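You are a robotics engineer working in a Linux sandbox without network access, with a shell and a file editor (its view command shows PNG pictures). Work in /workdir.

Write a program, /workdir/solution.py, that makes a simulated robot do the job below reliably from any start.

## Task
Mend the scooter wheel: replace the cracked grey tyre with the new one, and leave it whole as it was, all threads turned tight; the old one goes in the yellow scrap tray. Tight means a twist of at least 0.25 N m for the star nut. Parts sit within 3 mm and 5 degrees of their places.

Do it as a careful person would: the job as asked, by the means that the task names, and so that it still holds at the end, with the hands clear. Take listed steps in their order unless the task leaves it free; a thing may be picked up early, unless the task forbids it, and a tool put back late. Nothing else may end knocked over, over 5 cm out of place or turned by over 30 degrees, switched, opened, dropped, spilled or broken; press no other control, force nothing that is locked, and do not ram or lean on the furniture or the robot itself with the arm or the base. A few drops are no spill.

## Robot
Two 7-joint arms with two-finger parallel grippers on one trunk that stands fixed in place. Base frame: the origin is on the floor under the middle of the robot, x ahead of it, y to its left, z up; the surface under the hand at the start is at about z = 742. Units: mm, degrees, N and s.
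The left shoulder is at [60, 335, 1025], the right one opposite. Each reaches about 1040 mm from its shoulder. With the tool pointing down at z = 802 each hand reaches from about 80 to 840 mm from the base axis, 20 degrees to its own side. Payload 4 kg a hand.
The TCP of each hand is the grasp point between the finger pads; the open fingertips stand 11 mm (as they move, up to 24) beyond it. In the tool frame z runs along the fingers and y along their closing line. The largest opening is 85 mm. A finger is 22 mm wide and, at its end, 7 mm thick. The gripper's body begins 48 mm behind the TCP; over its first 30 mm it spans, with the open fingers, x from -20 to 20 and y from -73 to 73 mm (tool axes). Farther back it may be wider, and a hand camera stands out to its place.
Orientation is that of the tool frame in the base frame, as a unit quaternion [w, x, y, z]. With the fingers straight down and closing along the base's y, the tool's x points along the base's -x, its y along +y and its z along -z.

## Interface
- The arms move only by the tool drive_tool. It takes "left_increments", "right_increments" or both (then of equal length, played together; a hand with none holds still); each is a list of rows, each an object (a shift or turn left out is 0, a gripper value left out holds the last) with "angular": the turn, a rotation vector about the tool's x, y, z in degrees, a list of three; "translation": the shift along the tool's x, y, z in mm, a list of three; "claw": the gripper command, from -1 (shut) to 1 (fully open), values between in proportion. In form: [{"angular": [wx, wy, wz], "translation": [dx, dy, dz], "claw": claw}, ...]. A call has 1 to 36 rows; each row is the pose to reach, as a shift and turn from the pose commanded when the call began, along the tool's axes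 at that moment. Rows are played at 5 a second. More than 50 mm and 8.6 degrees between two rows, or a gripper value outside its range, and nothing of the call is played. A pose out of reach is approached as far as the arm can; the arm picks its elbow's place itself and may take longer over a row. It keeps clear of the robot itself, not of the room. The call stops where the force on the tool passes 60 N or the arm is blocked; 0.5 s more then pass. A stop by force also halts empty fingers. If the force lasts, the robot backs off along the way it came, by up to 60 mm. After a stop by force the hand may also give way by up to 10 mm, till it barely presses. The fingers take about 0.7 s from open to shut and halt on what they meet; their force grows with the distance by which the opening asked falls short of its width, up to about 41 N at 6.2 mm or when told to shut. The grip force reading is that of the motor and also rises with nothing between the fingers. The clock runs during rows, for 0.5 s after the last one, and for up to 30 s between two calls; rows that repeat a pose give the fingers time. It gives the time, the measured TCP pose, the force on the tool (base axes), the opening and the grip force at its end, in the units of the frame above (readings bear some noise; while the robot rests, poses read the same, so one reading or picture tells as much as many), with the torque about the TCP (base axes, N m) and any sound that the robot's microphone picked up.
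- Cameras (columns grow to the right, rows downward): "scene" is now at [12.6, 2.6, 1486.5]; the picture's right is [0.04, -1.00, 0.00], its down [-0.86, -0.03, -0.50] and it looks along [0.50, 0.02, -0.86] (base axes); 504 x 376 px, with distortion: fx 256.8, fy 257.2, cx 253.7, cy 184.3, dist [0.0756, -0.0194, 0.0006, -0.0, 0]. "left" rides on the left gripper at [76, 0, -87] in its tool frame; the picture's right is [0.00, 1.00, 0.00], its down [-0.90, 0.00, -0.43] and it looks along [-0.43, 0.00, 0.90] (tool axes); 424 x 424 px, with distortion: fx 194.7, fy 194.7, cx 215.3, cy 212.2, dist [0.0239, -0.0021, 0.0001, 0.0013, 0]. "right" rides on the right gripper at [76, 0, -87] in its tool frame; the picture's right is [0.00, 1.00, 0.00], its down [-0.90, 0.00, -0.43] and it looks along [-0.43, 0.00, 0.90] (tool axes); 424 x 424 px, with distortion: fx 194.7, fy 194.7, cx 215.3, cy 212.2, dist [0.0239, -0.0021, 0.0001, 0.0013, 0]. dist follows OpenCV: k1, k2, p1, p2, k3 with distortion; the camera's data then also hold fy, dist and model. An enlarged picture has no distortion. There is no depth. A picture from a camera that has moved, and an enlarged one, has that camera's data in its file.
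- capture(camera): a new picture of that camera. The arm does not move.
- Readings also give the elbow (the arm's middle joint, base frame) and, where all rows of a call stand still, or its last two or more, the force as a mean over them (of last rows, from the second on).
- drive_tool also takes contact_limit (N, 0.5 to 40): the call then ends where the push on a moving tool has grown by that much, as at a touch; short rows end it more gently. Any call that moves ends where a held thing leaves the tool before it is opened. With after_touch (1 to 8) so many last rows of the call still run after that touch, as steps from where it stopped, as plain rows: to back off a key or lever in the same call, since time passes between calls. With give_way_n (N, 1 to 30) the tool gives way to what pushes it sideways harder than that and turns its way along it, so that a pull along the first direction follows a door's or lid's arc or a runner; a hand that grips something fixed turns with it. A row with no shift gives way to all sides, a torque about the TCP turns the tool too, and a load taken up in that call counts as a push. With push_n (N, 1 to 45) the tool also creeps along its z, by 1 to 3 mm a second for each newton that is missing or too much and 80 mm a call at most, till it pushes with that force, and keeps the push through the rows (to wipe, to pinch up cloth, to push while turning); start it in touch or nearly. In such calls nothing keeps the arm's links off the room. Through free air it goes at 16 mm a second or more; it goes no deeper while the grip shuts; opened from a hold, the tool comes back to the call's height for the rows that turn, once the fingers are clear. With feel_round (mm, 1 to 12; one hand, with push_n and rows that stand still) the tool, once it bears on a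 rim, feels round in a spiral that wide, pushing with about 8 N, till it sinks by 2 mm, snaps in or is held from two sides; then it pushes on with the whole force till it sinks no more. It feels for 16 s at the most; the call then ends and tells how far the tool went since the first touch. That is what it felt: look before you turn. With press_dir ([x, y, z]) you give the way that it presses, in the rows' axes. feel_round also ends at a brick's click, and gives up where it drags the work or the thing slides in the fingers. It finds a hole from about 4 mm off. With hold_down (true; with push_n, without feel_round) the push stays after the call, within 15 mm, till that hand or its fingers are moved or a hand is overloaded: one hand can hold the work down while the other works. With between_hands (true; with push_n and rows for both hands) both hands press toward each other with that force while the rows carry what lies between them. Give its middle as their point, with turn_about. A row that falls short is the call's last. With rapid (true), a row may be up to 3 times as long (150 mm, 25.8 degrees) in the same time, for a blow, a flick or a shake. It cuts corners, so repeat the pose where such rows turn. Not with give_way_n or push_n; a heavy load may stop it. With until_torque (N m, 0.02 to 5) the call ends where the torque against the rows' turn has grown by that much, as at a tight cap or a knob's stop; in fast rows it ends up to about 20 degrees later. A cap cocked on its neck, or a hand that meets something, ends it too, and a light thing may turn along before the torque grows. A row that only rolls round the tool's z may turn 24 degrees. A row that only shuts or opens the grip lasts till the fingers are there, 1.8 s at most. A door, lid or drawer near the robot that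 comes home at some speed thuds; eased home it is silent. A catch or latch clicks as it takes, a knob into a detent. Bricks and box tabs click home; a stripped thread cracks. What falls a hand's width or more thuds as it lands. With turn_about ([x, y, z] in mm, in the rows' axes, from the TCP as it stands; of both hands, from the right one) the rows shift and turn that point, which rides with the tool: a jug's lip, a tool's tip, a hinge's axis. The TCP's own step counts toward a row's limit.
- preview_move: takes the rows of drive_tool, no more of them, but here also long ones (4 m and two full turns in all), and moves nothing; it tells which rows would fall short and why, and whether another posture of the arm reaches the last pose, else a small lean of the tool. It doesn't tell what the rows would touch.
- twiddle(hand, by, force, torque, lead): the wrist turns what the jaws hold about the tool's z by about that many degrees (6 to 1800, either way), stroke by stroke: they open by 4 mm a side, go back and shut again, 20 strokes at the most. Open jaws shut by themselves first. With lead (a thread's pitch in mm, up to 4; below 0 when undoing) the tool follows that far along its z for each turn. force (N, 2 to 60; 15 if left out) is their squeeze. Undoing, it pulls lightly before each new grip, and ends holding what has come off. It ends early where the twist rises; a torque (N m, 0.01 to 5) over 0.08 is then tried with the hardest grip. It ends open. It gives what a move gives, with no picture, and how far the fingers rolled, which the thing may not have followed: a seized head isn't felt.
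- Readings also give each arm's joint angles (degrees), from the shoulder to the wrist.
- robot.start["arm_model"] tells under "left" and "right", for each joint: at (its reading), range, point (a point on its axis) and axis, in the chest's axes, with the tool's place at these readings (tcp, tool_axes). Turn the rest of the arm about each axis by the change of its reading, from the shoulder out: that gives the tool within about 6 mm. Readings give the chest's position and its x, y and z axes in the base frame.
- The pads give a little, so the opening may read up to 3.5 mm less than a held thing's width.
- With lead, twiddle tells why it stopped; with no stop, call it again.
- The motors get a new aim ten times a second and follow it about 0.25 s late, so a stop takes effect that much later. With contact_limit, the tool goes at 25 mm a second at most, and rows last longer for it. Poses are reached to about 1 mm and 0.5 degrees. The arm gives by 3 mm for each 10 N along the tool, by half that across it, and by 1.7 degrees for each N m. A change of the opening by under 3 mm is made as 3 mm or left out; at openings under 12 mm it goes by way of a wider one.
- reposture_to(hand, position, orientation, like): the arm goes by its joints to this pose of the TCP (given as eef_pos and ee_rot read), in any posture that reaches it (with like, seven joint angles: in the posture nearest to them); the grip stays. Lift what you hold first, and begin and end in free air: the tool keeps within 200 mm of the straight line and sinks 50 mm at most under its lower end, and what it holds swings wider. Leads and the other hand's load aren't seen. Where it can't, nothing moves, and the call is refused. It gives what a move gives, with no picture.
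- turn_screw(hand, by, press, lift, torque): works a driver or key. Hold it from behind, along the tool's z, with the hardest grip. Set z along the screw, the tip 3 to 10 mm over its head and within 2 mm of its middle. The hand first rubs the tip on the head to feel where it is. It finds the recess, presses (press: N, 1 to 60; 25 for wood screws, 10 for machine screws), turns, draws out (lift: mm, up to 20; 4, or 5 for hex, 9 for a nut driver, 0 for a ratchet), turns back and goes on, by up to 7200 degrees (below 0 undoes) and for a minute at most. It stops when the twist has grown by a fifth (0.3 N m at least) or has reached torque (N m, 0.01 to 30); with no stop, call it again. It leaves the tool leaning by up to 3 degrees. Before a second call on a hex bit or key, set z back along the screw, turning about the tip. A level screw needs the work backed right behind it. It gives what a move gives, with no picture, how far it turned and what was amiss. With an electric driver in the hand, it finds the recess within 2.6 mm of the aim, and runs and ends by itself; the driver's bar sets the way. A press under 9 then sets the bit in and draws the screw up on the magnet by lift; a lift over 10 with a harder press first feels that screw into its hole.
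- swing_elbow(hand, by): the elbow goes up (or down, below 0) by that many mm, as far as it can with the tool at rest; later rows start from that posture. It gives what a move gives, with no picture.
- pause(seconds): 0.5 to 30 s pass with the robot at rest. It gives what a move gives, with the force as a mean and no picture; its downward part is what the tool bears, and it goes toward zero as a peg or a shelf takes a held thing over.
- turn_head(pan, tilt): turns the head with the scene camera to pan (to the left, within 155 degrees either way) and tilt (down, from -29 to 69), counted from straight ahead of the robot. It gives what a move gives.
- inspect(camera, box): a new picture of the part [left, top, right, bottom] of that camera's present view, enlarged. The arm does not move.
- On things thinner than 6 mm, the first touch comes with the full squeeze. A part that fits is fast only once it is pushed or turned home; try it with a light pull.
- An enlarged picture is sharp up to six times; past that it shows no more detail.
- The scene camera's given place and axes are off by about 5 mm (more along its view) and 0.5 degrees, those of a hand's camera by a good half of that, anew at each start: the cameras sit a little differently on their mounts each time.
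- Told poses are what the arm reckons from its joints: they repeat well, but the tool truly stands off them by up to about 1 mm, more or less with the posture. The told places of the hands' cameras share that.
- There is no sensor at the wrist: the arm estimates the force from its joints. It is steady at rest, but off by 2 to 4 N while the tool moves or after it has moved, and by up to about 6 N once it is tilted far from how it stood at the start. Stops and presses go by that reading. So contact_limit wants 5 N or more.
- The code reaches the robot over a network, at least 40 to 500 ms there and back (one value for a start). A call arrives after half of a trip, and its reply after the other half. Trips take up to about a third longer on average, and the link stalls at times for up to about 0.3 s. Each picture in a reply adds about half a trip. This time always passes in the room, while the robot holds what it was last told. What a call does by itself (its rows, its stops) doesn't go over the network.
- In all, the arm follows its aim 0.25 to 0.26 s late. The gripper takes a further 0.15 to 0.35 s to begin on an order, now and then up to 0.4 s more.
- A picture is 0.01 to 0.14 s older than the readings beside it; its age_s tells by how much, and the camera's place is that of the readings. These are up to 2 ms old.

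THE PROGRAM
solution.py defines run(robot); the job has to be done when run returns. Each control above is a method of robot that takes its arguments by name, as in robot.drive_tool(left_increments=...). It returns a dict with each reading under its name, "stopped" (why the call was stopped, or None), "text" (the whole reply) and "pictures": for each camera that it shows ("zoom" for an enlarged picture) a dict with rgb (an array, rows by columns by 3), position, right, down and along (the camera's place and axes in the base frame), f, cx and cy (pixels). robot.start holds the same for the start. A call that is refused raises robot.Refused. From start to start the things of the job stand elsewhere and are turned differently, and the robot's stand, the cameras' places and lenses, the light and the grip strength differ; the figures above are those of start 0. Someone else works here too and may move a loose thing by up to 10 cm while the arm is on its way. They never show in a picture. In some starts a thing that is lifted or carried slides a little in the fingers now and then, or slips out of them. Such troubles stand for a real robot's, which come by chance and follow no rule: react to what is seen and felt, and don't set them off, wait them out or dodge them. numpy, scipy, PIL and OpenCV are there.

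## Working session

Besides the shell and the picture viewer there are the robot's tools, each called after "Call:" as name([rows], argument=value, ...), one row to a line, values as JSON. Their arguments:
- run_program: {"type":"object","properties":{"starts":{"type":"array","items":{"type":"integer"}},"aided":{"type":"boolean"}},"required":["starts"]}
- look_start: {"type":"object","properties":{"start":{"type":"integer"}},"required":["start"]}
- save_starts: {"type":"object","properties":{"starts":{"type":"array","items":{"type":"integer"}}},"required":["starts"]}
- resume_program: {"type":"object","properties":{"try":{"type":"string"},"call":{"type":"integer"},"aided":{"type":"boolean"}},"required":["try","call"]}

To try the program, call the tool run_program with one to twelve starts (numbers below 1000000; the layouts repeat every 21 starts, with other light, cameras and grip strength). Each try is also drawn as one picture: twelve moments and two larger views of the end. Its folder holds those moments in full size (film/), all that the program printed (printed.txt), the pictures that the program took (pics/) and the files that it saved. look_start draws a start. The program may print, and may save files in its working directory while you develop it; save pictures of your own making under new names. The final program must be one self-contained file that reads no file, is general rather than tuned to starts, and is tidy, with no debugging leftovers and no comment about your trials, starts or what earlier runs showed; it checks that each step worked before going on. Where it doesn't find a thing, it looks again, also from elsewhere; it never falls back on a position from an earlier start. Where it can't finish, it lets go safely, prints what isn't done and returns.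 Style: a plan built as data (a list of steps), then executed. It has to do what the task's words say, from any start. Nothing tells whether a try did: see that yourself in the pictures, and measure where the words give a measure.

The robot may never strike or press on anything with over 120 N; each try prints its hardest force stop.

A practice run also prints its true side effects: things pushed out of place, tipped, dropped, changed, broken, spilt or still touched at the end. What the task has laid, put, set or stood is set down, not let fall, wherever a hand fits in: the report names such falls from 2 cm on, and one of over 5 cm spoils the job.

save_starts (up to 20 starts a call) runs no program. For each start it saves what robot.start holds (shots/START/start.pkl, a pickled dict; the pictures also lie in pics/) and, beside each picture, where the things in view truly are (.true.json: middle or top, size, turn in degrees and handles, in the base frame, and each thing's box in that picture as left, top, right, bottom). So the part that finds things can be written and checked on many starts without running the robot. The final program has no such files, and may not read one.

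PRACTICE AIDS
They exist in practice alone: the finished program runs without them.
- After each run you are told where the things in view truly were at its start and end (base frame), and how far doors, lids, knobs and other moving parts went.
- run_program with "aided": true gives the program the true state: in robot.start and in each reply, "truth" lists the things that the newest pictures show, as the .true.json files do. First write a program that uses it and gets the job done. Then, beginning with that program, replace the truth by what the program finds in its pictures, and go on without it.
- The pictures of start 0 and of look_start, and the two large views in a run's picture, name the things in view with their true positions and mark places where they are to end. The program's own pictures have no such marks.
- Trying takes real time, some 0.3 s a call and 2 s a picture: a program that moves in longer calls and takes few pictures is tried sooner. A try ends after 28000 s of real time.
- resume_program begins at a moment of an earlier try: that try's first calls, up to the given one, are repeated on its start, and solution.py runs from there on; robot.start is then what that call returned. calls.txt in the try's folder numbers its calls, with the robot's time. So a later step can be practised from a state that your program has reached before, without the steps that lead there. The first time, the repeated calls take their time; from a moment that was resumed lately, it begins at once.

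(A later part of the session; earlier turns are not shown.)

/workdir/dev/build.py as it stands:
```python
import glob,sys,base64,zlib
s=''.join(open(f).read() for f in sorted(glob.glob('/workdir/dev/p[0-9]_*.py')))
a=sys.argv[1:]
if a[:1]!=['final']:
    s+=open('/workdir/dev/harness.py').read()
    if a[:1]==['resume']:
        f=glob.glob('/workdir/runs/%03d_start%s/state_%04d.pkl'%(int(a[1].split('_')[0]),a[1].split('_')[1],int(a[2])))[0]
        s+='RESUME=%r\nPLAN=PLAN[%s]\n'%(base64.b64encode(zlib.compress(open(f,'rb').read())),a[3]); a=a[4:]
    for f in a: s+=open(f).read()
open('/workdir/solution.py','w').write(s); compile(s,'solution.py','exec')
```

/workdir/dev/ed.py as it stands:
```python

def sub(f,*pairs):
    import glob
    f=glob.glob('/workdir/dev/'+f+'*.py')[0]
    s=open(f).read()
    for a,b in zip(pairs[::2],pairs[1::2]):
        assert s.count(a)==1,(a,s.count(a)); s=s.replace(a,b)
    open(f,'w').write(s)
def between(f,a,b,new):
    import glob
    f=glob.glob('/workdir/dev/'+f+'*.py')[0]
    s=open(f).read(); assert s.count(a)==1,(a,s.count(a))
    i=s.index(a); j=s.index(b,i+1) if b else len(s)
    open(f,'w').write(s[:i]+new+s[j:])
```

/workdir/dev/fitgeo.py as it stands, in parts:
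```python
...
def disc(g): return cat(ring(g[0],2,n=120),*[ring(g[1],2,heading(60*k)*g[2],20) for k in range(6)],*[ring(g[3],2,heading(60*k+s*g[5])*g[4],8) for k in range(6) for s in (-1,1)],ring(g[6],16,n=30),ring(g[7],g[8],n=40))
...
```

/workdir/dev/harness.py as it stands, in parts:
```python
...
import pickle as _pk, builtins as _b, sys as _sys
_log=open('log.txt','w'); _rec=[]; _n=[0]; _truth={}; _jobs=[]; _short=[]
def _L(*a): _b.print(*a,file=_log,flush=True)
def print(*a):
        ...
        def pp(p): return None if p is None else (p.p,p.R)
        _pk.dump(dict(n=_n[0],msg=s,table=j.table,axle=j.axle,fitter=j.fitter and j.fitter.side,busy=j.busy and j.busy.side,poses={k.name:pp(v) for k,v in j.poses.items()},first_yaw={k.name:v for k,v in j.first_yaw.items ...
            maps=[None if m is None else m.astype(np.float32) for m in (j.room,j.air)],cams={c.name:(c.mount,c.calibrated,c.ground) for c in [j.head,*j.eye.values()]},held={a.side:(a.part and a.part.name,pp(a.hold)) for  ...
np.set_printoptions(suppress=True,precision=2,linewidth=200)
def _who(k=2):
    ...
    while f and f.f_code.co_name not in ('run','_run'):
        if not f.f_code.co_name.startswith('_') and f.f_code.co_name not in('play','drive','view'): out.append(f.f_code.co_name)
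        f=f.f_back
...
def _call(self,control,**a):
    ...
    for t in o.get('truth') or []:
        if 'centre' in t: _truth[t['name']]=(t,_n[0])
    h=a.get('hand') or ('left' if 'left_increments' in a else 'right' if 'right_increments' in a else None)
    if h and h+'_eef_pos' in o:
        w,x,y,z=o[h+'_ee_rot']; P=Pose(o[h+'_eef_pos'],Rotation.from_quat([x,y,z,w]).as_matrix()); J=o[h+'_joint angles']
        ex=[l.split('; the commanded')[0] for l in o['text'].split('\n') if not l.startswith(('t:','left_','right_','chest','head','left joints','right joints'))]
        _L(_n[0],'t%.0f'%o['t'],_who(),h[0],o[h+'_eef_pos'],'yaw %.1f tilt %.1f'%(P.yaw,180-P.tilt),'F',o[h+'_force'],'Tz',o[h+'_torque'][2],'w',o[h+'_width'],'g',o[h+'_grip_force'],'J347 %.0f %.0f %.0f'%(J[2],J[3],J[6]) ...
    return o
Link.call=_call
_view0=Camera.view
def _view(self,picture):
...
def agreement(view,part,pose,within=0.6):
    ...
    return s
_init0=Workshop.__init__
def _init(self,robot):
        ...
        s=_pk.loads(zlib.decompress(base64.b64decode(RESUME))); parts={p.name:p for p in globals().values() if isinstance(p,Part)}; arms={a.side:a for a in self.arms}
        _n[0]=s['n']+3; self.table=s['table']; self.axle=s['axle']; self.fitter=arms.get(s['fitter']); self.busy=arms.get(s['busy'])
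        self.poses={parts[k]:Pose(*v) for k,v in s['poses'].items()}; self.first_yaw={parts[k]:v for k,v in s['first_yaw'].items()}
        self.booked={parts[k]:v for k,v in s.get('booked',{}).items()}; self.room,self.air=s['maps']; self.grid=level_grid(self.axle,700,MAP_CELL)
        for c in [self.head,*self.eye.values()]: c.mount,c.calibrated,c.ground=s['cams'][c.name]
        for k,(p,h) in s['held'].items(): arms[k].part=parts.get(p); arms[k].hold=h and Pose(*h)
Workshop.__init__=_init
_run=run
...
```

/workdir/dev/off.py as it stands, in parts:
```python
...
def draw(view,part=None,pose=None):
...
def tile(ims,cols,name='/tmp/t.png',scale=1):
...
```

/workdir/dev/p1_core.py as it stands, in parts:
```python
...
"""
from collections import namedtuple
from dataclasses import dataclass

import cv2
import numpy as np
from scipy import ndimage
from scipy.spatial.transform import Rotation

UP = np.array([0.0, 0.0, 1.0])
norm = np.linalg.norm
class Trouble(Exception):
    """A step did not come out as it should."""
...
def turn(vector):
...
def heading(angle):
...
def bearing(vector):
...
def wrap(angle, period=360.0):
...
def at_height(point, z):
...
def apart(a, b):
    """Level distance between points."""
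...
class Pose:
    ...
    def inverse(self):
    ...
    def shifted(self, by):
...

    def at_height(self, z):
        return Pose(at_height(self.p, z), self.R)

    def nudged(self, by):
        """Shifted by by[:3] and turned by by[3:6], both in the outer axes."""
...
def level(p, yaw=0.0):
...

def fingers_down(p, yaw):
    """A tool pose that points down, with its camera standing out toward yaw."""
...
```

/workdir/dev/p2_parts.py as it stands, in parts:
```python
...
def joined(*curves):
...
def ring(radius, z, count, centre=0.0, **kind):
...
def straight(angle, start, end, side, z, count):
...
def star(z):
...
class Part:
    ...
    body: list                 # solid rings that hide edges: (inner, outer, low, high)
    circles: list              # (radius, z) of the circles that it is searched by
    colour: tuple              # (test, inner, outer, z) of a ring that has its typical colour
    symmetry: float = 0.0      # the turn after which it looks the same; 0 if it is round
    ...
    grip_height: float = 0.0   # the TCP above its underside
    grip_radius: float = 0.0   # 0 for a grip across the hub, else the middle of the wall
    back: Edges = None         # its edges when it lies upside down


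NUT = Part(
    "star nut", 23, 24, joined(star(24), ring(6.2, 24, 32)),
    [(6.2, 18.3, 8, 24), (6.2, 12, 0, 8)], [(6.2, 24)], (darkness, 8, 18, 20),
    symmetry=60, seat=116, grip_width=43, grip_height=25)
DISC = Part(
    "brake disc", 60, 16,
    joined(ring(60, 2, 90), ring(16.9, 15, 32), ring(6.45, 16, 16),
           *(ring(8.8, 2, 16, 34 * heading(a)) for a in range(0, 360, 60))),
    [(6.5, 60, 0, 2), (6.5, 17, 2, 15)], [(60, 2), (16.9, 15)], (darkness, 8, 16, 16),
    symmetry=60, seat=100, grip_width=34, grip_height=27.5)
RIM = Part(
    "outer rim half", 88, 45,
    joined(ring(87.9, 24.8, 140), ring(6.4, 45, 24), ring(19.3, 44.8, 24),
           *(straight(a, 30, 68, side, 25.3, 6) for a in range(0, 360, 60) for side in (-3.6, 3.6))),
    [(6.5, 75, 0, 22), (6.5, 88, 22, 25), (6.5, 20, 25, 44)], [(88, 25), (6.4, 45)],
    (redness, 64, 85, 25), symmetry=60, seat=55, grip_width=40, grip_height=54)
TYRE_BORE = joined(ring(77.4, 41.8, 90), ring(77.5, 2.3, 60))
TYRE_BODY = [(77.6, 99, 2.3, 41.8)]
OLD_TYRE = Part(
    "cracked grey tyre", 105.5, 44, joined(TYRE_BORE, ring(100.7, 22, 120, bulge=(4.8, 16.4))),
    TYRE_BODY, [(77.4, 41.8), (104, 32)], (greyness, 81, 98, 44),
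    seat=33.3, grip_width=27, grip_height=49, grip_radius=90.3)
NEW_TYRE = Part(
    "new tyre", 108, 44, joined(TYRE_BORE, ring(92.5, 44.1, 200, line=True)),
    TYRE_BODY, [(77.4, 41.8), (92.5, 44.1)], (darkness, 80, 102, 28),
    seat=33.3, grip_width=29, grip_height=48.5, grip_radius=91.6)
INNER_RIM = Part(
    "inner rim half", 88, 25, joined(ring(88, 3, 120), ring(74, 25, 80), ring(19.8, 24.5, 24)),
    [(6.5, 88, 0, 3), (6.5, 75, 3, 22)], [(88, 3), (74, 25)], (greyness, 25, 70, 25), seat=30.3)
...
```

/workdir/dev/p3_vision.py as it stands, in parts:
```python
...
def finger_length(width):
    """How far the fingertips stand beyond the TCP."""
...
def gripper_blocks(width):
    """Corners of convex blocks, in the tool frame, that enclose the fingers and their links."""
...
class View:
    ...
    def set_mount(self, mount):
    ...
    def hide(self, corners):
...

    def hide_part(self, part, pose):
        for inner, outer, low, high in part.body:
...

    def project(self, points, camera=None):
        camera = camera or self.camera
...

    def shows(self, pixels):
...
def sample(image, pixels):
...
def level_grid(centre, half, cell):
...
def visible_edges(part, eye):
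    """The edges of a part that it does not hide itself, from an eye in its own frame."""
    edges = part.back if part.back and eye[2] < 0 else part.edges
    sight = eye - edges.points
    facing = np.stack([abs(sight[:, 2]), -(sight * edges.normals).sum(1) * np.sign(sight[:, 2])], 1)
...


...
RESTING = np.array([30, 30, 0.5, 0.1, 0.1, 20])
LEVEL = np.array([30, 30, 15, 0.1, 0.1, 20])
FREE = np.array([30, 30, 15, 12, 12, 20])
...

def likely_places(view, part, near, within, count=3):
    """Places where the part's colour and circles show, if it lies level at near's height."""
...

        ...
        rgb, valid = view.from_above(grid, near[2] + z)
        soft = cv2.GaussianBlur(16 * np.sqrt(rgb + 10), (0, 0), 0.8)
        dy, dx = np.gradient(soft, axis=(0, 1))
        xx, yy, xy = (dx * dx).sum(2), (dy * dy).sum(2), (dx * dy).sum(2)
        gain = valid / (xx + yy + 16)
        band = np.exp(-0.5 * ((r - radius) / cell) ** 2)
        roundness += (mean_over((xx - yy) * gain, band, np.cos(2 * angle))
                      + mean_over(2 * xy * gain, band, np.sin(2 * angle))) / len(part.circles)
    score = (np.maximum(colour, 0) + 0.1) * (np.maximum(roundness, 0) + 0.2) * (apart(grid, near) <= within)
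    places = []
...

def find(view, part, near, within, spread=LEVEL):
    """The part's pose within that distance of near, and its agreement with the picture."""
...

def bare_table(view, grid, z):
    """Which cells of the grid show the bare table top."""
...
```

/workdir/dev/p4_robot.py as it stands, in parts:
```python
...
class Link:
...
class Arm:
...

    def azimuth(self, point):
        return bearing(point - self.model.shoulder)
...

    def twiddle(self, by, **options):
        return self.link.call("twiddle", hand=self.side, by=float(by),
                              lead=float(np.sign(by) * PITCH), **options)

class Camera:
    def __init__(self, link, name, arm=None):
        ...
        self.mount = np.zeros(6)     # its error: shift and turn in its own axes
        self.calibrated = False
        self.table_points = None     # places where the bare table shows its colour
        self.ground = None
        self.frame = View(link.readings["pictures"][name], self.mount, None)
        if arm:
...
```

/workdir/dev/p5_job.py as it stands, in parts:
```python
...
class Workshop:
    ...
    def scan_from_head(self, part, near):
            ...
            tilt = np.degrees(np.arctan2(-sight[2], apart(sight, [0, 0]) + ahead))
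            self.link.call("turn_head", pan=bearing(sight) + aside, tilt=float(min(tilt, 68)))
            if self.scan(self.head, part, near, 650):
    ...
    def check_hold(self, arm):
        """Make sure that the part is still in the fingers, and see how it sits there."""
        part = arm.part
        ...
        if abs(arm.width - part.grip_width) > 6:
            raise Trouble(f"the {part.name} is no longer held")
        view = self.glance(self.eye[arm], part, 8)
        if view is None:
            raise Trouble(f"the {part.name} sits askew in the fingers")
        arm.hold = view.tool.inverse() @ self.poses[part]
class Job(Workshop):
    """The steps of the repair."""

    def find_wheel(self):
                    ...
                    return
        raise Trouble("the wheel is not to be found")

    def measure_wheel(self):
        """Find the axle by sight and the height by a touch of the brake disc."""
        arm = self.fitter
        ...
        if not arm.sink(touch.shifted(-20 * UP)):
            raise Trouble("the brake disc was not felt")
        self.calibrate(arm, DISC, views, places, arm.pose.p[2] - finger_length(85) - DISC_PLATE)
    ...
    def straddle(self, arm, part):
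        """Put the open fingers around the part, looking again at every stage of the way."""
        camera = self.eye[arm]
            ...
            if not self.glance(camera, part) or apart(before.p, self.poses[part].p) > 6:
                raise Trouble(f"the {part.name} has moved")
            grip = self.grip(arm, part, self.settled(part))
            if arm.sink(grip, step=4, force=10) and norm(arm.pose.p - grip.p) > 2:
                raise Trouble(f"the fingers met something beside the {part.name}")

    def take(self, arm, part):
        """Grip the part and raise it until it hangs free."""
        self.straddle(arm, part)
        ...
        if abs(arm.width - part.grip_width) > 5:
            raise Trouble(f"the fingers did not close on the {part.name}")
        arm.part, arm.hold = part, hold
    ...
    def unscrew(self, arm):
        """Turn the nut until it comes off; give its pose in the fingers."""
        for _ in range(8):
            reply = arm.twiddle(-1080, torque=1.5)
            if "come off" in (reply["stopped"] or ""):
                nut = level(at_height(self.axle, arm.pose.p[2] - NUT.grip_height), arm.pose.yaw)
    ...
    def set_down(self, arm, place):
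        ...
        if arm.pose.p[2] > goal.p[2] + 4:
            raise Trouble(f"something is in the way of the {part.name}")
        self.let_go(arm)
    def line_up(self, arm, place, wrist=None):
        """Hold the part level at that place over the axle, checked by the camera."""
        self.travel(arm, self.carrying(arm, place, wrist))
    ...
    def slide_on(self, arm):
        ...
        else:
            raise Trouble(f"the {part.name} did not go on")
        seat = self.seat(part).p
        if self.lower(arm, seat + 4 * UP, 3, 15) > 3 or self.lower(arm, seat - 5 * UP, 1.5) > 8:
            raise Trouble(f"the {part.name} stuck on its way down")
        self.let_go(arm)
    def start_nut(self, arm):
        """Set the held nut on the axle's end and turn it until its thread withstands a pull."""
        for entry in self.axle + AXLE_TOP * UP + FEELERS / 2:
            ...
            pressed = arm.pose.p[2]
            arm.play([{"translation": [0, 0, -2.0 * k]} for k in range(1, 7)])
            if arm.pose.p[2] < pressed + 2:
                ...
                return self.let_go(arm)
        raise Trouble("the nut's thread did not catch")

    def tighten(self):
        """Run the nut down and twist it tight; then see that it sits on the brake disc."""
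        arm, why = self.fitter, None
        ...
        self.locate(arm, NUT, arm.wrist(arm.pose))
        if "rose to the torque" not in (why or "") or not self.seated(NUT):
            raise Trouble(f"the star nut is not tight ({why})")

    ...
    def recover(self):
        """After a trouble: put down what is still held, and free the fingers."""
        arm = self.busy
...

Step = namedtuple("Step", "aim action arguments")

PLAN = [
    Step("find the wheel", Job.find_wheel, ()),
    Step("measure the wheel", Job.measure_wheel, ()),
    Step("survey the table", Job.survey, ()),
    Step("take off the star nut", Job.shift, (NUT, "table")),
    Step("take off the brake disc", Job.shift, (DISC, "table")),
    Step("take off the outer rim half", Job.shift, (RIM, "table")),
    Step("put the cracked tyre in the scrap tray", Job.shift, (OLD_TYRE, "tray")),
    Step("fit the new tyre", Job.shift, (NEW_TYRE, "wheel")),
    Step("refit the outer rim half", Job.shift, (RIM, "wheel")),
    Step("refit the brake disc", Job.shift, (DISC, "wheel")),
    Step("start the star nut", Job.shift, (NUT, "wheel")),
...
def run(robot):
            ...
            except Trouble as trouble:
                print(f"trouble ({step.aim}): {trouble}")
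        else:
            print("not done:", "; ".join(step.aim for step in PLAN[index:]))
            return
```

View /tmp/t.png

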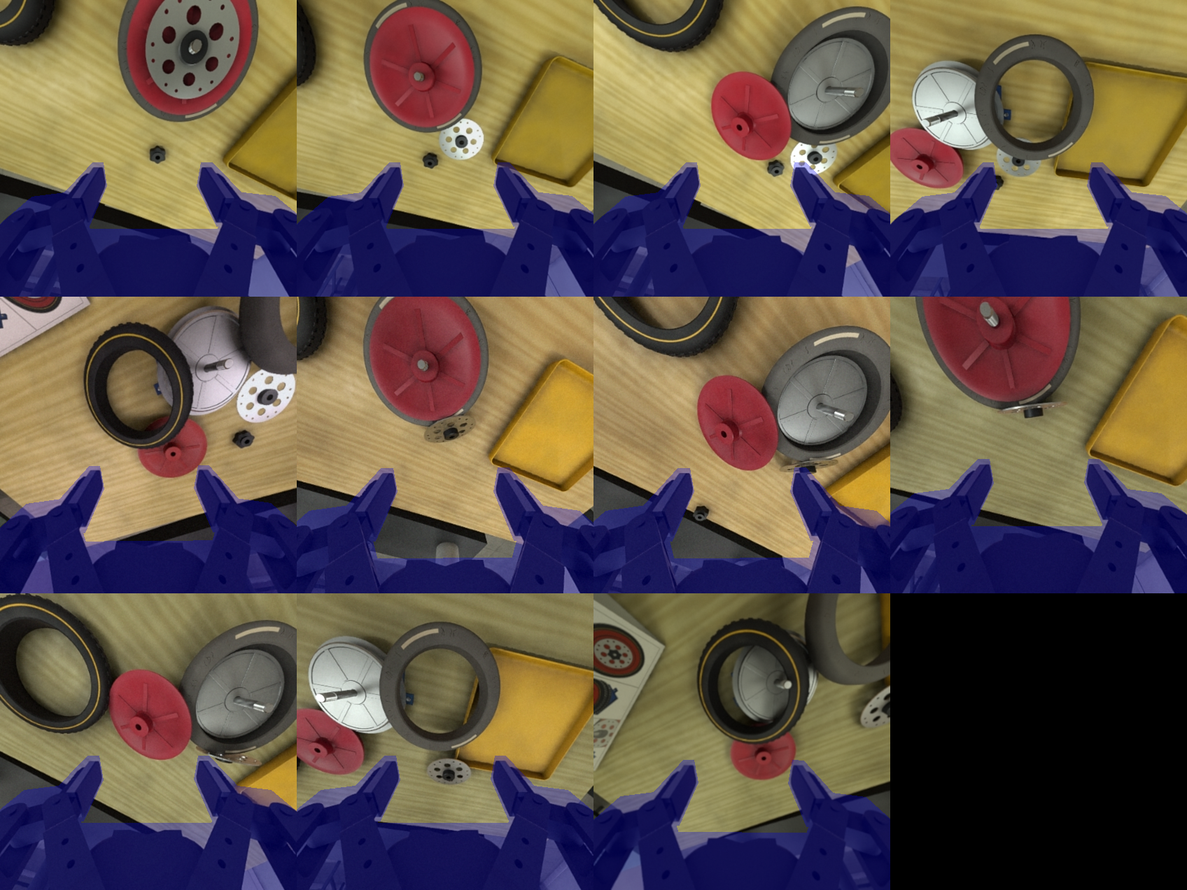

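```bash
cd /workdir/dev && cat > t6.py <<'E'
from t5 import *
N2=Part('n',23,24,joined(star(24),star(8),ring(6.2,24,32),ring(6.2,0,32),ring(12,0,32)),NUT.body,[],NUT.colour,60)
ims=[]
for s,p,R in drops():
    if p is NUT and s in('8','10','21'):
        V=[mk(r) for r in R[3:]]; t=R[-1]['truth']['star nut']; c=np.array(t['centre'])
        best=max((fit(V,N2,Pose(c+12*UP,turn(y*UP)@turn([180,0,0])),FREE) for y in range(0,60,15)),key=lambda P:sum(agreement(v,N2,P) for v in V))
        print(s,best(12*UP)-c,best.tilt,[agreement(v,N2,best) for v in V])
        if s!='10': ims+=[draw(v,N2,best) if k else (np.clip(v.rgb/255,0,1)**0.6*255).astype(np.uint8) for k,v in enumerate([V[1]]+V[1:])]
tile(ims,3,scale=0.8)
E
python t6.py
```

```text
10 [-0.28 -0.25 -0.67] 179.95527257875568 [np.float64(0.6310160427807486), np.float64(0.6455026455026455), np.float64(0.24870466321243523)]
21 [-0.16 -0.38  0.14] 179.96528600249027 [np.float64(0.7379679144385026), np.float64(0.75), np.float64(0.783068783068783)]
8 [ 0.74  1.33 -0.69] 179.97726528717746 [np.float64(0.7696629213483146), np.float64(0.6420454545454546), np.float64(0.751412429378531)]
```

View /tmp/t.png

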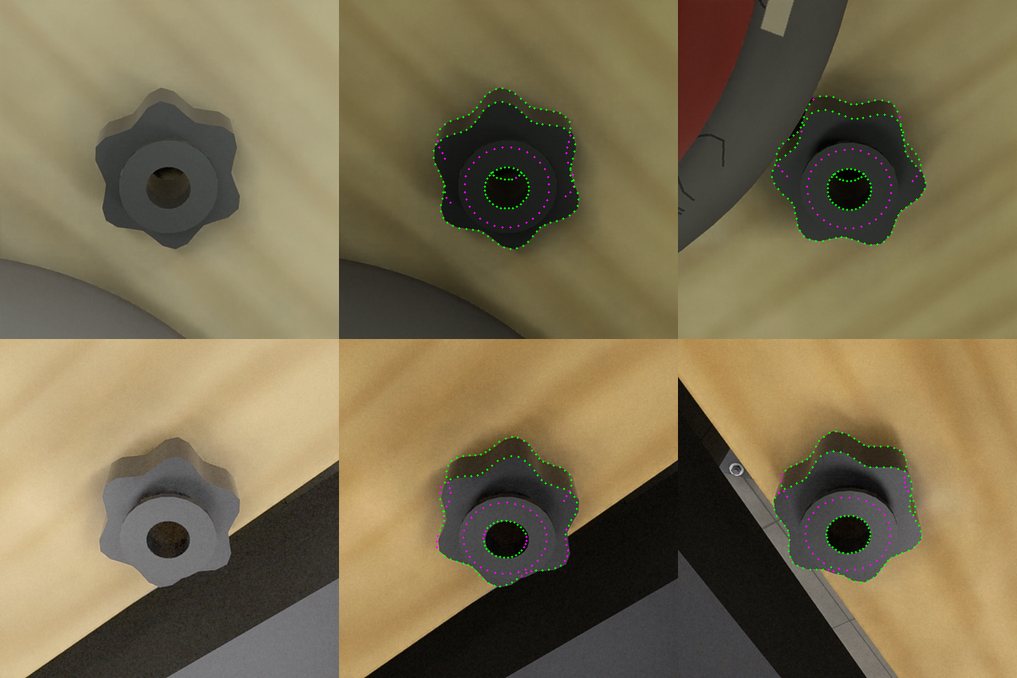

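```bash
cd /workdir/dev && python - <<'E'
from ed import *
sub('p2','''    back: Edges = None         # its edges when it lies upside down
''','',
'''    "star nut", 23, 24, joined(star(24), ring(6.2, 24, 32)),
    [(6.2, 18.3, 8, 24), (6.2, 12, 0, 8)], [(6.2, 24)], (darkness, 8, 18, 20),''',
'''    "star nut", 23, 24, joined(star(24), star(8), ring(6.2, 24, 32), ring(6.2, 0, 24), ring(14, 0, 40)),
    [(6.2, 19.5, 8, 24), (6.2, 14, 0, 8)], [(6.2, 24)], (darkness, 8, 18, 17),''')
sub('p3','''    edges = part.back if part.back and eye[2] < 0 else part.edges
''','''    edges = part.edges
''',
'''        soft = cv2.GaussianBlur(16 * np.sqrt(rgb + 10), (0, 0), 0.8)
        dy, dx = np.gradient(soft, axis=(0, 1))
        xx, yy, xy = (dx * dx).sum(2), (dy * dy).sum(2), (dx * dy).sum(2)
        gain = valid / (xx + yy + 16)
        band = np.exp(-0.5 * ((r - radius) / cell) ** 2)
        roundness += (mean_over((xx - yy) * gain, band, np.cos(2 * angle))
                      + mean_over(2 * xy * gain, band, np.sin(2 * angle))) / len(part.circles)
''','''        slant = edge_slant(rgb) * valid[..., None]
        band = np.exp(-0.5 * ((r - radius) / cell) ** 2)
        roundness += (mean_over(slant[..., 0], band, np.cos(2 * angle))
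                      + mean_over(slant[..., 1], band, np.sin(2 * angle))) / len(part.circles)
''',
'''def likely_places(''','''def edge_slant(rgb):
    """Cosine and sine of twice the direction across the edge at each pixel; zero off edges."""
    dy, dx = np.gradient(cv2.GaussianBlur(16 * np.sqrt(rgb + 10), (0, 0), 0.8), axis=(0, 1))
    xx, yy, xy = (dx * dx).sum(2), (dy * dy).sum(2), (dx * dy).sum(2)
    return np.dstack([xx - yy, 2 * xy]) / (xx + yy + 16)[..., None]


def likely_places(''',
'''def bare_table(''','''def resemblance(view, part, centres, turns, blur):
    """How well many poses, each about the middle of the coloured ring, match a blurred picture."""
    def pixels(points):
        return view.project(centres[:, None] + points @ turns.transpose(0, 2, 1))

    test, inner, outer, z = part.colour
    sigma = max(blur * view.focal[0] / norm(centres.mean(0) - view.camera.p), 0.7)
    coloured = cv2.GaussianBlur(test(view.rgb, view.ground).astype(np.float32), (0, 0), sigma)
    patch, halo = (pixels(ring(r, 0, 12).points) for r in ((inner + outer) / 2, 1.2 * outer + 12))
    colour = (sample(coloured, patch) - 0.7 * sample(coloured, halo)) * view.shows(patch)
    stride = len(part.edges.points) // 60
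    points, normals = part.edges.points[::stride] - z * UP, part.edges.normals[::stride]
    spots = pixels(points)
    x, y = np.moveaxis(pixels(points + np.cross(UP, normals)) - spots, -1, 0)
    slant = sample(cv2.GaussianBlur(edge_slant(view.rgb) * view.clear[..., None], (0, 0), sigma), spots)
    edges = (slant[..., 0] * (y * y - x * x) - slant[..., 1] * 2 * x * y) / (x * x + y * y + 1e-6)
    return colour.mean(1) + 2 * (np.tanh(edges * np.hypot(1, 0.6 * sigma)) * view.shows(spots)).mean(1)


def rummage(views, part, near, within, shun=()):
    """The likeliest pose of a part that may lie any way up, by narrowing down random guesses."""
    random, count = np.random.default_rng(len(shun)), 4000
    _, _, outer, z = part.colour
    centres = near + random.uniform(-1, 1, (count, 3)) * [within, within, min(within, 60)]
    turns = Rotation.from_quat(random.normal(size=(count, 4))).as_matrix()
    for blur in np.geomspace(10, 1, 12):
        score = np.mean([resemblance(view, part, centres, turns, 0.7 * blur) for view in views], axis=0)
        score -= (turns[:, 2, 2] < -0.1) * (part is not NUT)
        for place in shun:
            score -= apart(centres, place) < 30
        parents = np.argsort(-score)[(count / 8 * random.random(count) ** 2).astype(int)]
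        centres = centres[parents] + random.normal(0, 0.7 * blur, (count, 3))
        turns = turn(random.normal(0, 35 * blur / outer, (count, 3))) @ turns[parents]
    return [Pose(centre, R) @ Pose(-z * UP) for centre, R in zip(centres[:10], turns)]


def bare_table(''')
E
cat > t7.py <<'E'
from t5 import *
def twins(P,p): return [P]+([P@Pose(32*UP,turn([180,0,0]))] if p is NUT else [])
def best(V,p,near,w,re):
    T=[fit(V,p,Q,FREE,re) for P in rummage(V,p,near,w) for Q in twins(P,p)]
    sh=[np.mean([agreement(v,p,P) for v in V]) for P in T]
    return T[np.argmax(sh)],np.sort(sh)[::-1]
for s,p,R in drops():
    if sys.argv[1:] and not p.name.startswith(sys.argv[1]): continue
    V=[mk(r) for r in R[:3]]; t=R[2]['truth'].get(p.name); t0=time.time()
    P,sh=best(V,p,R[0]['drop'][1]+55*UP,200,(5,4,3,2,1.2,0.8))
    o='%s %s z %.0f tilt %.0f %s'%(s,p.name[:9],P(p.height/2*UP)[2]-R[0]['drop'][1][2],P.tilt,sh[[0,2,5]])
    if t: o+=' err %s %s'%((P(p.height/2*UP)-t['centre']).round(),t['tilt'])
    if t:
        V=[mk(r) for r in R[3:]]
        P,sh=best(V,p,np.array(t['centre'])+4,15,(5,4,3,2,1.2,0.8))
        o+=' | tilt %.0f %s err %s'%(P.tilt,sh[[0,2,5]],(P(p.height/2*UP)-t['centre']).round())
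    print(o,'%.0fs'%(time.time()-t0),flush=True)
E
timeout 560 python t7.py
```

```text
10 star nut z 14 tilt 114 [0.47 0.44 0.4 ] err [ -9. 145.   1.] 180 | tilt 180 [0.54 0.54 0.54] err [-0. -0. -1.] 7s
10 brake dis z 6 tilt 2 [0.93 0.93 0.93] err [ 0. -0. -2.] 0 | tilt 0 [0.95 0.95 0.95] err [-0. -0. -0.] 6s
10 outer rim z 56 tilt 31 [0.77 0.77 0.77] err [ 0.  0. -2.] 32 | tilt 32 [0.89 0.89 0.89] err [-0.  0. -2.] 7s
12 star nut z 10 tilt 178 [0.75 0.74 0.74] 3s
12 brake dis z 5 tilt 2 [0.91 0.91 0.91] 3s
12 outer rim z 59 tilt 34 [0.83 0.83 0.83] 3s
12 cracked g z 64 tilt 9 [0.95 0.95 0.95] 3s
12 new tyre z 53 tilt 20 [0.83 0.83 0.83] 3s
13 star nut z 9 tilt 178 [0.81 0.81 0.81] 3s
13 brake dis z 6 tilt 1 [0.94 0.94 0.93] 3s
13 outer rim z 62 tilt 40 [0.77 0.77 0.76] 4s
21 star nut z 19 tilt 115 [0.6  0.51 0.46] err [-64. 202.   7.] 180 | tilt 180 [0.88 0.88 0.88] err [-0. -0.  0.] 8s
21 brake dis z -21 tilt 77 [0.56 0.51 0.48] err [ 111. -129.  -72.] 51 | tilt 52 [0.92 0.92 0.92] err [ 0. -0. -1.] 8s
21 outer rim z 59 tilt 34 [0.82 0.82 0.82] err [ 0.  0. -1.] 34 | tilt 34 [0.92 0.92 0.92] err [-0.  0. -0.] 7s
8 star nut z 61 tilt 114 [0.51 0.51 0.49] err [414. -79.  49.] 180 | tilt 180 [0.88 0.87 0.87] err [ 1.  1. -1.] 8s
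8 brake dis z 10 tilt 61 [0.48 0.46 0.42] err [ 144. -113.  -38.] 47 | tilt 47 [0.94 0.94 0.94] err [ 1. -0. -1.] 8s
8 outer rim z 60 tilt 35 [0.84 0.84 0.84] err [ 1.  1. -0.] 35 | tilt 35 [0.93 0.93 0.93] err [1. 1. 0.] 6s
9 star nut z -7 tilt 117 [0.47 0.46 0.44] err [-345.  427.  720.] 0 | tilt 80 [0.3  0.29 0.28] err [ 19. -21.  10.] 6s
9 brake dis z 9 tilt 60 [0.42 0.39 0.33] err [ 112. -130.  -50.] 76 | tilt 76 [0.87 0.85 0.84] err [-0. -1. -1.] 8s
9 outer rim z 57 tilt 32 [0.82 0.82 0.82] err [ 1. -0. -2.] 33 | tilt 33 [0.91 0.9  0.9 ] err [ 0. -0. -1.] 6s
9 cracked g z 63 tilt 9 [0.92 0.92 0.92] err [-0. -0. -0.] 9 | tilt 10 [0.96 0.96 0.95] err [ 0. -0. -1.] 8s
9 new tyre z 62 tilt 21 [0.85 0.85 0.84] err [ 0. -1. -1.] 21 | tilt 21 [0.9 0.9 0.9] err [ 0. -1. -0.] 8s
```

```bash
cd /workdir/dev && cp p5_job.py old_p5.txt && python - <<'E'
from ed import *
sub('p1','''def fingers_down(p, yaw):''','''def tipped(angle):
    """A turn about the y axis, which in a tool is the fingers' closing line."""
    return Pose(np.zeros(3), turn([0, angle, 0]))


def fingers_down(p, yaw):''',
'''    def at_height(self, z):
        return Pose(at_height(self.p, z), self.R)

''','')
between('p2','INNER_RIM = Part(',None,'''INNER_RIM = Part("inner rim half", 88, 25, None, [(6.5, 88, 0, 3), (6.5, 76, 3, 24)], seat=30.3)
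STAND = Part("stand", 115, 128, None, [(0, 90, 0, 12), (0, 6, 12, 128)])
TRAY = Part(
    "yellow scrap tray", 184, 30,
    joined(*(straight(a, -112, 112, 128, 30, 30) for a in range(0, 360, 90))),
    [(0, 175, 0, 28)], [], (yellowness, 0, 130, 20), symmetry=90)

TRAY_FLOOR = 4.0
DISC_PLATE = 2.0
PITCH = 1.75
NUT_OVERTURNED = Pose(32 * UP, turn([180, 0, 0]))  # its star stays in the same place
''')
sub('p2','''    circles: list              # (radius, z) of the circles that it is searched by
    colour: tuple              # (test''','''    circles: list = None       # (radius, z) of the circles that it is searched by
    colour: tuple = None       # (test''',
'TYRE_BODY = [(77.6, 99, 2.3, 41.8)]','TYRE_BODY = [(77.6, 99, 2.3, 41.8), (99, 104, 17, 27)]')
between('p3','    def hide_part(self','    def project(self','')
between('p3','def find(view','def resemblance(','''def best_fit(views, part, guesses, spread=FREE):
    """Of the poses fitted from these guesses the one that agrees best, and its agreement."""
    poses = [fit(views, part, guess, spread) for guess in guesses]
    if part is NUT:
        poses += [fit(views, part, pose @ NUT_OVERTURNED, spread, (1.2, 0.8)) for pose in poses]
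    shares = [np.mean([agreement(view, part, pose) for view in views]) for pose in poses]
    return (poses[np.argmax(shares)], max(shares)) if poses else (None, 0.0)


def find(view, part, near, within, spread=FREE):
    """The pose of a part that lies about level within that distance of near, and its agreement."""
    reaches = (14, 9, 5, 2.5) if part.radius > 100 else (7, 4, 2)
    guesses = []
    for place in likely_places(view, part, near, within) + [near]:
        trials = [fit([view], part, level(place, yaw), np.minimum(spread, LEVEL), reaches)
                  for yaw in np.arange(0, part.symmetry or 1, 10)]
        pose = max(trials, key=lambda trial: agreement(view, part, trial, 1.0))
        trials = [fit([view], part, pose.shifted(shift), np.minimum(spread, LEVEL), reaches[1:])
                  for shift in reaches[0] * heading(np.arange(0, 360, 60))]
        guesses.append(max(trials + [pose], key=lambda trial: agreement(view, part, trial, 1.0)))
        if agreement(view, part, guesses[-1], 1.0) > 0.85:
            break
    return best_fit([view], part, guesses, spread)


''')
between('p3','def rummage(','def bare_table(','''def rummage(views, part, near, within, barred):
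    """Find a part that may lie any way up by narrowing down a swarm of guesses."""
    random, count = np.random.default_rng(0), 4000
    _, _, outer, z = part.colour
    centres = near + random.uniform(-1, 1, (count, 3)) * [within, within, min(within, 60)]
    turns = Rotation.from_quat(random.normal(size=(count, 4))).as_matrix()
    for blur in np.geomspace(10, 1, 12):
        score = np.mean([resemblance(view, part, centres, turns, 0.7 * blur) for view in views], axis=0)
        score -= barred(centres) | (turns[:, 2, 2] < (-1 if part is NUT else -0.1))
        parents = np.argsort(-score)[(count / 8 * random.random(count) ** 2).astype(int)]
        centres = centres[parents] + random.normal(0, 0.7 * blur, (count, 3))
        turns = turn(random.normal(0, 35 * blur / outer, (count, 3))) @ turns[parents]
    return best_fit(views, part, [Pose(centre, R) @ Pose(-z * UP) for centre, R in zip(centres[:8], turns)])


''')
sub('p4','''    def azimuth(self, point):''','''    def holds(self, part):
        return abs(self.width - part.grip_width) < 6 and self.reading("grip_force") > 10

    def azimuth(self, point):''',
'''        self.calibrated = False
        self.table_points = None     # places where the bare table shows its colour
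        self.ground = None
''','''        self.ground = None           # the colour that the table has in it
''')
E
cat > p5_table.py <<'E'


# ---------------------------------------------------------------- the table

USUAL_TABLE = 742.0  # only to aim the first look; the table's height is then measured
MAP_CELL = 5.0
CLEARANCE = 13.0     # kept under whatever moves over the table
HAND_BALLS = [([76, 0, -100], 30), ([0, 0, -110], 48), ([0, 0, -170], 52), ([0, 0, -230], 55),
              ([0, 0, -290], 60)]  # centre and radius, around the camera and the wrist


class Bench:
    """What is known of the table and the things on it."""

    def __init__(self):
        self.table = USUAL_TABLE
        self.poses = {}        # where each thing was seen last
        self.first_yaw = {}    # how the parts were turned on the wheel
        self.booked = {}       # spots on the table that are kept free for parts
        self.grid = None       # the cells of the two charts:
        self.room = None       # how far the bare table extends around each
        self.air = None        # how far it is to the table's edge or to an unknown thing

    @property
    def axle(self):
        return self.poses[STAND].p

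    def seat(self, part):
        return level(self.axle + part.seat * UP, self.first_yaw.get(part, 0.0))

    def on_axle(self, part):
        pose = self.poses[part]
        return apart(pose.p, self.axle) < (20 if part.grip_radius else 4) and pose.tilt < 8

    def rests(self, part, height, within=3.0):
        """Whether the part lies level at that height above the table."""
        pose = self.poses[part]
        return abs(pose.p[2] - self.table - height) < within and pose.tilt < 3.5

    def seated(self, part):
        return apart(self.poses[part].p, self.axle) < 5 and self.rests(part, part.seat, 2.0)

    def note(self, part, pose):
        """Of the turns that look alike, keep the one nearest to the last."""
        if part in self.poses:
            yaw, step = (pose.inverse() @ self.poses[part]).yaw, part.symmetry or 1
            pose = pose @ level(np.zeros(3), round(yaw / step) * step)
        self.poses[part] = pose

    def settled(self, part):
        """The part's pose, put level and at the known height where it rests on table or seat."""
        pose, height = self.poses[part], part.seat if self.on_axle(part) else 0
        return level(at_height(pose.p, self.table + height), pose.yaw) if self.rests(part, height, 1.5) else pose

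    def solids(self, *without):
        return [(pose, *solid) for part, pose in self.poses.items() if part not in without
                for solid in part.body]

    def skyline(self, points, radius, without=None):
        """The height of the highest thing within that radius of each point."""
        tops = []
        for pose, _, outer, low, high in self.solids(without):
            top = max(pose(z * UP)[2] for z in (low, high)) + outer * np.sin(np.radians(pose.tilt))
            close = apart(points, pose((low + high) / 2 * UP)) < outer + 5 + radius
            tops.append(np.where(close, top + 2, self.table))
        return np.max(tops, axis=0)

    def clearance(self, points, without):
        """How far the points are from the table, the stand and the other parts; below 0 inside."""
        gaps = [points[..., 2] - self.table]
        for pose, inner, outer, low, high in self.solids(without, TRAY):
            local = pose.inverse()(points)
            r, z = norm(local[..., :2], axis=-1), local[..., 2]
            gaps.append(np.max([inner - r, r - outer, low - z, z - high], axis=0))
        return np.min(gaps, axis=0)

    def chart(self, view):
        """Make the charts from a view of the whole table."""
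        self.grid = level_grid(self.axle, 700, MAP_CELL)
        bare = bare_table(view, self.grid, self.table)
        for part, pose in self.poses.items():
            corners = 4 if part is TRAY else 24
            outline = pose((1.1 * part.radius + 15) * heading(45 + np.arange(corners) * 360 / corners))
            view.hide(np.vstack([outline + min(part.height, 45) * UP, outline + (self.table - pose.p[2]) * UP]))
        known = sample(view.clear, view.project(self.grid + self.table * UP)) == 0
        self.room = ndimage.distance_transform_edt(bare) * MAP_CELL
        self.air = ndimage.distance_transform_edt(ndimage.binary_fill_holes(bare | known)) * MAP_CELL

    def air_at(self, points):
        if self.air is None:
            return np.full(points.shape[:-1], np.inf)
        index = np.round((points[..., :2] - self.grid[0, 0, :2]) / MAP_CELL).astype(int)
        index = np.clip(index, 0, len(self.air) - 1)
        return self.air[index[..., 1], index[..., 0]]

    def free_spot(self, part, arms, size=40):
        """Book a spot of bare table near the wheel, with room around it, that these arms reach."""
        gap = np.minimum(self.room + 15, apart(self.grid, self.axle) - STAND.radius)
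        for other, pose in self.poses.items():
            if other not in (part, TRAY):
                place = self.booked.get(other, pose.p)
                gap = np.minimum(gap, apart(self.grid, place) - max(other.radius, 40))
        gap -= max(part.radius, size)
        cost = apart(self.grid, self.axle) + 4 * np.maximum(45 - gap, 0) + 2 * np.maximum(150 - self.air, 0)
        cost[(gap + size < 55) | (self.air < 110)] = np.inf
        for arm in arms:
            stretch = arm.stretch(self.grid) - part.grip_radius
            cost += 2 * np.maximum(abs(stretch - 490) - 110, 0)
            cost[(stretch < 290) | (stretch > 680)] = np.inf
        if not np.isfinite(cost.min()):
            raise Trouble(f"no room on the table for the {part.name}")
        self.booked[part] = at_height(self.grid[np.unravel_index(cost.argmin(), cost.shape)], self.table)
        return self.booked[part]

    def route(self, arm, start, end, radius):
        """A line from start to end that keeps off unknown things and, if it can, off known ones."""
        t = np.linspace(0, 1, 100)[:, None]
        aside = heading(bearing(end - start) + 90) * 4 * t * (1 - t)

        def cost(line):
            air = self.air_at(line)
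            hindrance = 1 + np.maximum(300 - arm.stretch(line), 0) + np.maximum(min(130, air[0], air[-1]) - air, 0)
            if arm.part:
                hindrance += 2 * (self.skyline(line, radius, arm.part) > self.table)
            return hindrance.mean() * apart(line[1:], line[:-1]).sum()

        return min((start + t * (end - start) + bend * aside for bend in range(-200, 201, 20)), key=cost)

    def way(self, arm, goal):
        """Tool poses that lead to the goal clear of everything; what the hand holds is carried low."""
        centre = arm.hold.p if arm.part else 25 * UP
        outline = arm.hold(arm.part.outline()) if arm.part else centre[None]
        radius = max(arm.part.radius if arm.part else 0, 45) + 10
        line = self.route(arm, arm.pose(centre), goal(centre), radius)
        shares = np.linspace(0, 1, len(line))
        angle, axes = arm.turning(goal)
        turns = axes(shares[:, None])
        floor = self.skyline(line, radius, arm.part) - (turns[:, 2] @ (outline - centre).T).min(1)
        for ball, size in HAND_BALLS:
            offset = turns @ (ball - centre)
            floor = np.maximum(floor, self.skyline(line + offset, size + 10, arm.part) + size - offset[:, 2])
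        floor += CLEARANCE
        kept = [0, -1] if arm.part else slice(None)
        floor[kept] = np.maximum(floor[kept], line[kept, 2])
        run = np.r_[0, apart(line[1:], line[:-1]).cumsum()]
        heights = (floor - 1.5 * abs(run - run[:, None])).max(1)
        track = np.vstack([np.r_[line[0], 0], np.c_[line[:, :2], heights, shares], np.r_[line[-1], 1]])
        steps = np.diff(track, axis=0)
        rows = np.maximum(norm(steps[:, :3], axis=1) / (20 if arm.part else 38), steps[:, 3] * angle / 6.5)
        rows = np.r_[0, (rows + 1e-6).cumsum()]
        poses = []
        for row in np.linspace(0, rows[-1], int(rows[-1]) + 2)[1:]:
            *point, share = (np.interp(row, rows, column) for column in track.T)
            poses.append(arm.leaned(Pose(point - axes(share) @ centre, axes(share)), np.array(point)))
        return poses

    def hand_fits(self, arm, tool, part, width):
        """Whether the hand can be at that pose without touching anything but the part."""
        corners = np.vstack([np.linspace(a, b, 4) for block in gripper_blocks(width)
                             for a, b in combinations(block, 2)])
        balls, sizes = (np.array(column, float) for column in zip(*HAND_BALLS))
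        return (tool.R[2, 2] < -0.55 and self.clearance(tool(corners), part).min() > -1.5
                and (self.clearance(tool(balls), part) > sizes).all()
                and (tool.R[2, 2] < -0.97 or self.air_at(tool(balls)).min() > 30 or tool.R[0, 2] > 0.2))
E
cat > p6_shop.py <<'E'


# ---------------------------------------------------------------- moving about and looking

SURE = 0.55  # the agreement from which a part counts as seen


class Workshop(Bench):
    """The robot at the table: one hand is out over it at a time, while the other rests."""

    def __init__(self, robot):
        super().__init__()
        self.link = Link(robot)
        self.arms = [Arm(self.link, side) for side in ("left", "right")]
        self.eye = {arm: Camera(self.link, arm.side, arm) for arm in self.arms}
        self.head = Camera(self.link, "scene")
        self.busy = None  # the arm that is out

    def nearest_arm(self, point):
        return min(self.arms, key=lambda arm: arm.stretch(point) + 1000 * (arm.stretch(point) < 280))

    def rest_pose(self, arm):
        shoulder = arm.model.shoulder
        p = at_height(shoulder + [200, np.sign(shoulder[1]) * 240, 0], self.table + 330)
        return fingers_down(p, arm.azimuth(p))

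    def withdraw(self):
        arm = self.busy
        if arm:
            p = at_height(arm.model.shoulder + 380 * heading(arm.azimuth(arm.pose.p)), self.table + 260)
            self.travel(arm, fingers_down(p, arm.azimuth(p)))
            arm.move(self.rest_pose(arm), step=45)
            self.busy = None

    def travel(self, arm, goal):
        if self.busy is not arm:
            self.withdraw()
            self.busy = arm
        for _ in range(3):
            way = self.way(arm, goal)
            stopped = arm.follow(way + way[-1:] * 3)
            if stopped:
                raise Trouble(stopped)
            if arm.short_of(way[-1]) < 5:
                return
        raise Trouble(f"the {arm.side} hand fell short of {goal.p.round()}")

    def hover(self, arm, point, wrist):
        """Bring the hand to the point, or as near as it can go, with the wrist at that angle."""
        point = at_height(point, max(point[2], self.skyline(point, 100) + 40))
        for back in range(0, 400, 10):
            p = point - back * heading(arm.azimuth(point))
            pose = fingers_down(p, arm.azimuth(p) - wrist)
            if arm.reaches(pose, spare=20) and (self.air_at(p) > 125 or back >= 60):
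                return self.travel(arm, pose)
        raise Trouble(f"{point.round()} is out of the {arm.side} hand's reach")

    def viewpoint(self, part):
        return self.poses[part].p + (part.height + 0.5 * part.radius) * UP

    def glance(self, camera, part, margin=15.0):
        """Look closely at where the part should be; if it is there, note its pose and give the view."""
        expected = self.poses[part]
        view = camera.close_up(part, expected, margin)
        pose, share = best_fit([view], part, [expected])
        if share < 0.7:
            pose, share = max((pose, share), find(view, part, expected.p, 2 * margin), key=itemgetter(1))
        if share < SURE:
            return None
        self.note(part, pose)
        return view

    def scan(self, camera, part, near, within):
        """Search the camera's whole view for the part lying level at near's height."""
        view = camera.whole()
        camera.learn_ground(view, at_height(near, self.table))
        for place in likely_places(view, part, near, within):
            close = camera.close_up(part, level(place), 25)
            pose, share = find(close, part, place, 40, RESTING if camera is self.head else FREE)
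            if share >= SURE:
                self.note(part, pose)
                return True
        return False

    def face(self, point, aside=0.0, ahead=0.0):
        self.withdraw()
        sight = point - self.head.frame.camera.p
        tilt = np.degrees(np.arctan2(-sight[2], norm(sight[:2]) + ahead))
        self.link.call("turn_head", pan=bearing(sight) + aside, tilt=float(min(tilt, 68)))

    def scan_from_head(self, part, near):
        for aside, ahead in ((0, 0), (30, -100), (-30, -100), (0, 200)):
            self.face(near, aside, ahead)
            if self.scan(self.head, part, near, 650):
                return
        raise Trouble(f"the {part.name} is not to be found")

    def hunt(self, arm, part, near):
        """Look from three sides for a part that may have tumbled to anywhere around near."""
        camera, middle, found = self.eye[arm], part.colour[3] * UP, []

        def circle(point, look):
            views = []
            for wrist in (-110, 0, 110) if arm.wrist(arm.pose) < 0 else (110, 0, -110):
                self.hover(arm, at_height(point, self.table + 190), wrist)
                views.append(look())
            return views

        def solid(centres):
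            return (self.clearance(centres, part) < 9) & (apart(centres, self.axle) > 15) | (self.air_at(centres) == 0)

        def tried(centres):
            return np.any([solid(centres)] + [apart(centres, pose(middle)) < 35 for pose, _ in found], axis=0)

        wide = circle(near, camera.whole)
        while len(found) < 5 and not (found and found[-1][1] > 0.7):
            found.append(rummage(wide, part, at_height(near, self.table + 70), 220, tried))
        for guess, share in sorted(found, key=itemgetter(1), reverse=True)[:2]:
            if share > 0.4:
                close = circle(guess(middle), partial(camera.close_up, part, guess, 25))
                pose, _ = rummage(close, part, guess(middle), 15, solid)
                if np.median([agreement(view, part, pose) for view in close]) >= SURE:
                    self.poses[part] = pose
                    return True
        return False

    def locate(self, arm, part, wrist=0.0):
        """Find the part with the hand's camera, looking wider and from elsewhere if need be."""
        camera, near = self.eye[arm], self.poses[part].p
        self.hover(arm, self.viewpoint(part), wrist)
        if arm.width < 80:
            arm.fingers(85)
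        if camera.ground is None:
            camera.learn_ground(camera.whole(), at_height(near, self.table))
        if (self.glance(camera, part) or self.scan(camera, part, at_height(near, self.table), 200)
                or apart(near, self.axle) < 80 and self.scan(camera, part, self.seat(part).p, 60)
                or self.hunt(arm, part, near)):
            return
        self.face(at_height(0.8 * self.axle, self.table))
        for place in likely_places(self.head.whole(), part, at_height(near, self.table), 600, count=8):
            free = self.air_at(place) > 0 and self.skyline(place, 0, part) == self.table
            if free and self.hunt(self.nearest_arm(place), part, place):
                return
        raise Trouble(f"the {part.name} is not to be found")

    def views_around(self, arm, part):
        """Pictures of the part from four sides, and where each of them puts it."""
        views, places = [], []
        for wrist, rise in ((-115, 0), (0, 50), (115, 0), (0, 0)):
            self.hover(arm, self.viewpoint(part) + rise * UP, wrist)
            view = self.glance(self.eye[arm], part, 20)
            if view is None:
                raise Trouble(f"the {part.name} got out of sight while it was measured")
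            views.append(view)
            places.append(self.poses[part].p)
        return views, places

    def calibrate(self, arm, part, views, places, z):
        """Find the error of the hand camera's mount from views of a part at a known height."""
        system = np.vstack([np.hstack([np.eye(3)[:, :2], -view.told.R]) for view in views])
        x = np.linalg.lstsq(system, np.concatenate([p - z * UP for p in places]), rcond=None)[0]
        mount = self.eye[arm].mount + np.r_[x[2:], 0, 0, 0]
        for view in views:
            view.set_mount(mount)
        guess = level([x[0], x[1], z], self.poses[part].yaw)
        pose, mount = fit(views, part, guess, RESTING, (2.5, 1.5, 1, 0.8), mount)
        if norm(mount[:3]) > 25 or min(agreement(view, part, pose) for view in views) < SURE:
            raise Trouble(f"the views of the {part.name} disagree")
        self.eye[arm].mount, self.poses[part] = mount, pose
E
rm p5_job.py
cat > p7_job.py <<'E'


# ---------------------------------------------------------------- the job

TIGHT = 0.5  # N m, with a margin over what the task asks
FEELERS = np.vstack([np.zeros((2, 3)), 1.6 * heading(np.arange(0, 360, 90))])  # tried around an aim
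WOUND_BACK = -135.0  # the wrist angle from which the nut is started
PAD = 11.0           # half the width of a finger


def slant_of(hold):
    """The angle between the fingers and the bore of what they hold, about the closing line."""
    return bearing([-hold.R[2, 2], hold.R[0, 2]])


def footing(arm):
    """The held part's frame, or that of the side on which it is to lie if it is held crosswise."""
    quarters = round(slant_of(arm.hold) / 90)
    if quarters == 0:
        return arm.hold
    R = tipped(-90 * quarters).R @ arm.hold.R
    half = arm.part.height / 2
    return Pose(arm.hold(half * UP) - R[:, 2] * (arm.part.grip_width / 2 if quarters % 2 else half), R)


def grip_on(arm, part, yaw, slant=0.0):
    """A tool pose in the part's frame: on a tyre's wall, else across the hub."""
    if part.grip_radius:
        inward = heading(yaw + 90 * np.sign(arm.model.shoulder[1]))
        return fingers_down(part.grip_height * UP - part.grip_radius * inward, yaw)
    length = finger_length(part.grip_width)
    pivot = part.grip_height - length + PAD * abs(heading(slant)).sum()
    pivot = pivot if abs(slant) <= 90 else part.height - pivot
    return fingers_down(pivot * UP, yaw) @ tipped(slant) @ Pose((PAD - length) * UP)


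def usual_wrist(arm, part):
    """A tyre is held by the wall that faces the shoulder, the rest with the wrist in the middle."""
    return 90 * np.sign(arm.model.shoulder[1]) if part.grip_radius else 0.0


def serves(arm, part, place):
    """Whether the arm reaches the part at that place, in its usual grip."""
    return arm.reaches(grip_on(arm, part, arm.azimuth(place) - usual_wrist(arm, part)).shifted(place))


def backed_off(tool):
    """The pose from which the fingers go straight in to that one."""
    return tool @ Pose(-(24 + 0.6 * (180 - tool.tilt)) * UP)


class Job(Workshop):
    """The steps of the repair."""

    def __init__(self, robot):
        super().__init__(robot)
        self.fitter = None        # the arm that works at the axle
        self.head_saw = None      # where the head camera saw the brake disc
        self.nut_started = False

    # ---- getting to know the table

    def find_wheel(self):
        for arm in self.arms:
            arm.swing_to(self.rest_pose(arm))
        for pan, tilt in ((0, 54), (30, 45), (-30, 45)):
            self.link.call("turn_head", pan=pan, tilt=tilt)
            view = self.head.whole()
            for place in likely_places(view, RIM, 600 * heading(pan) + (self.table + RIM.seat) * UP, 600):
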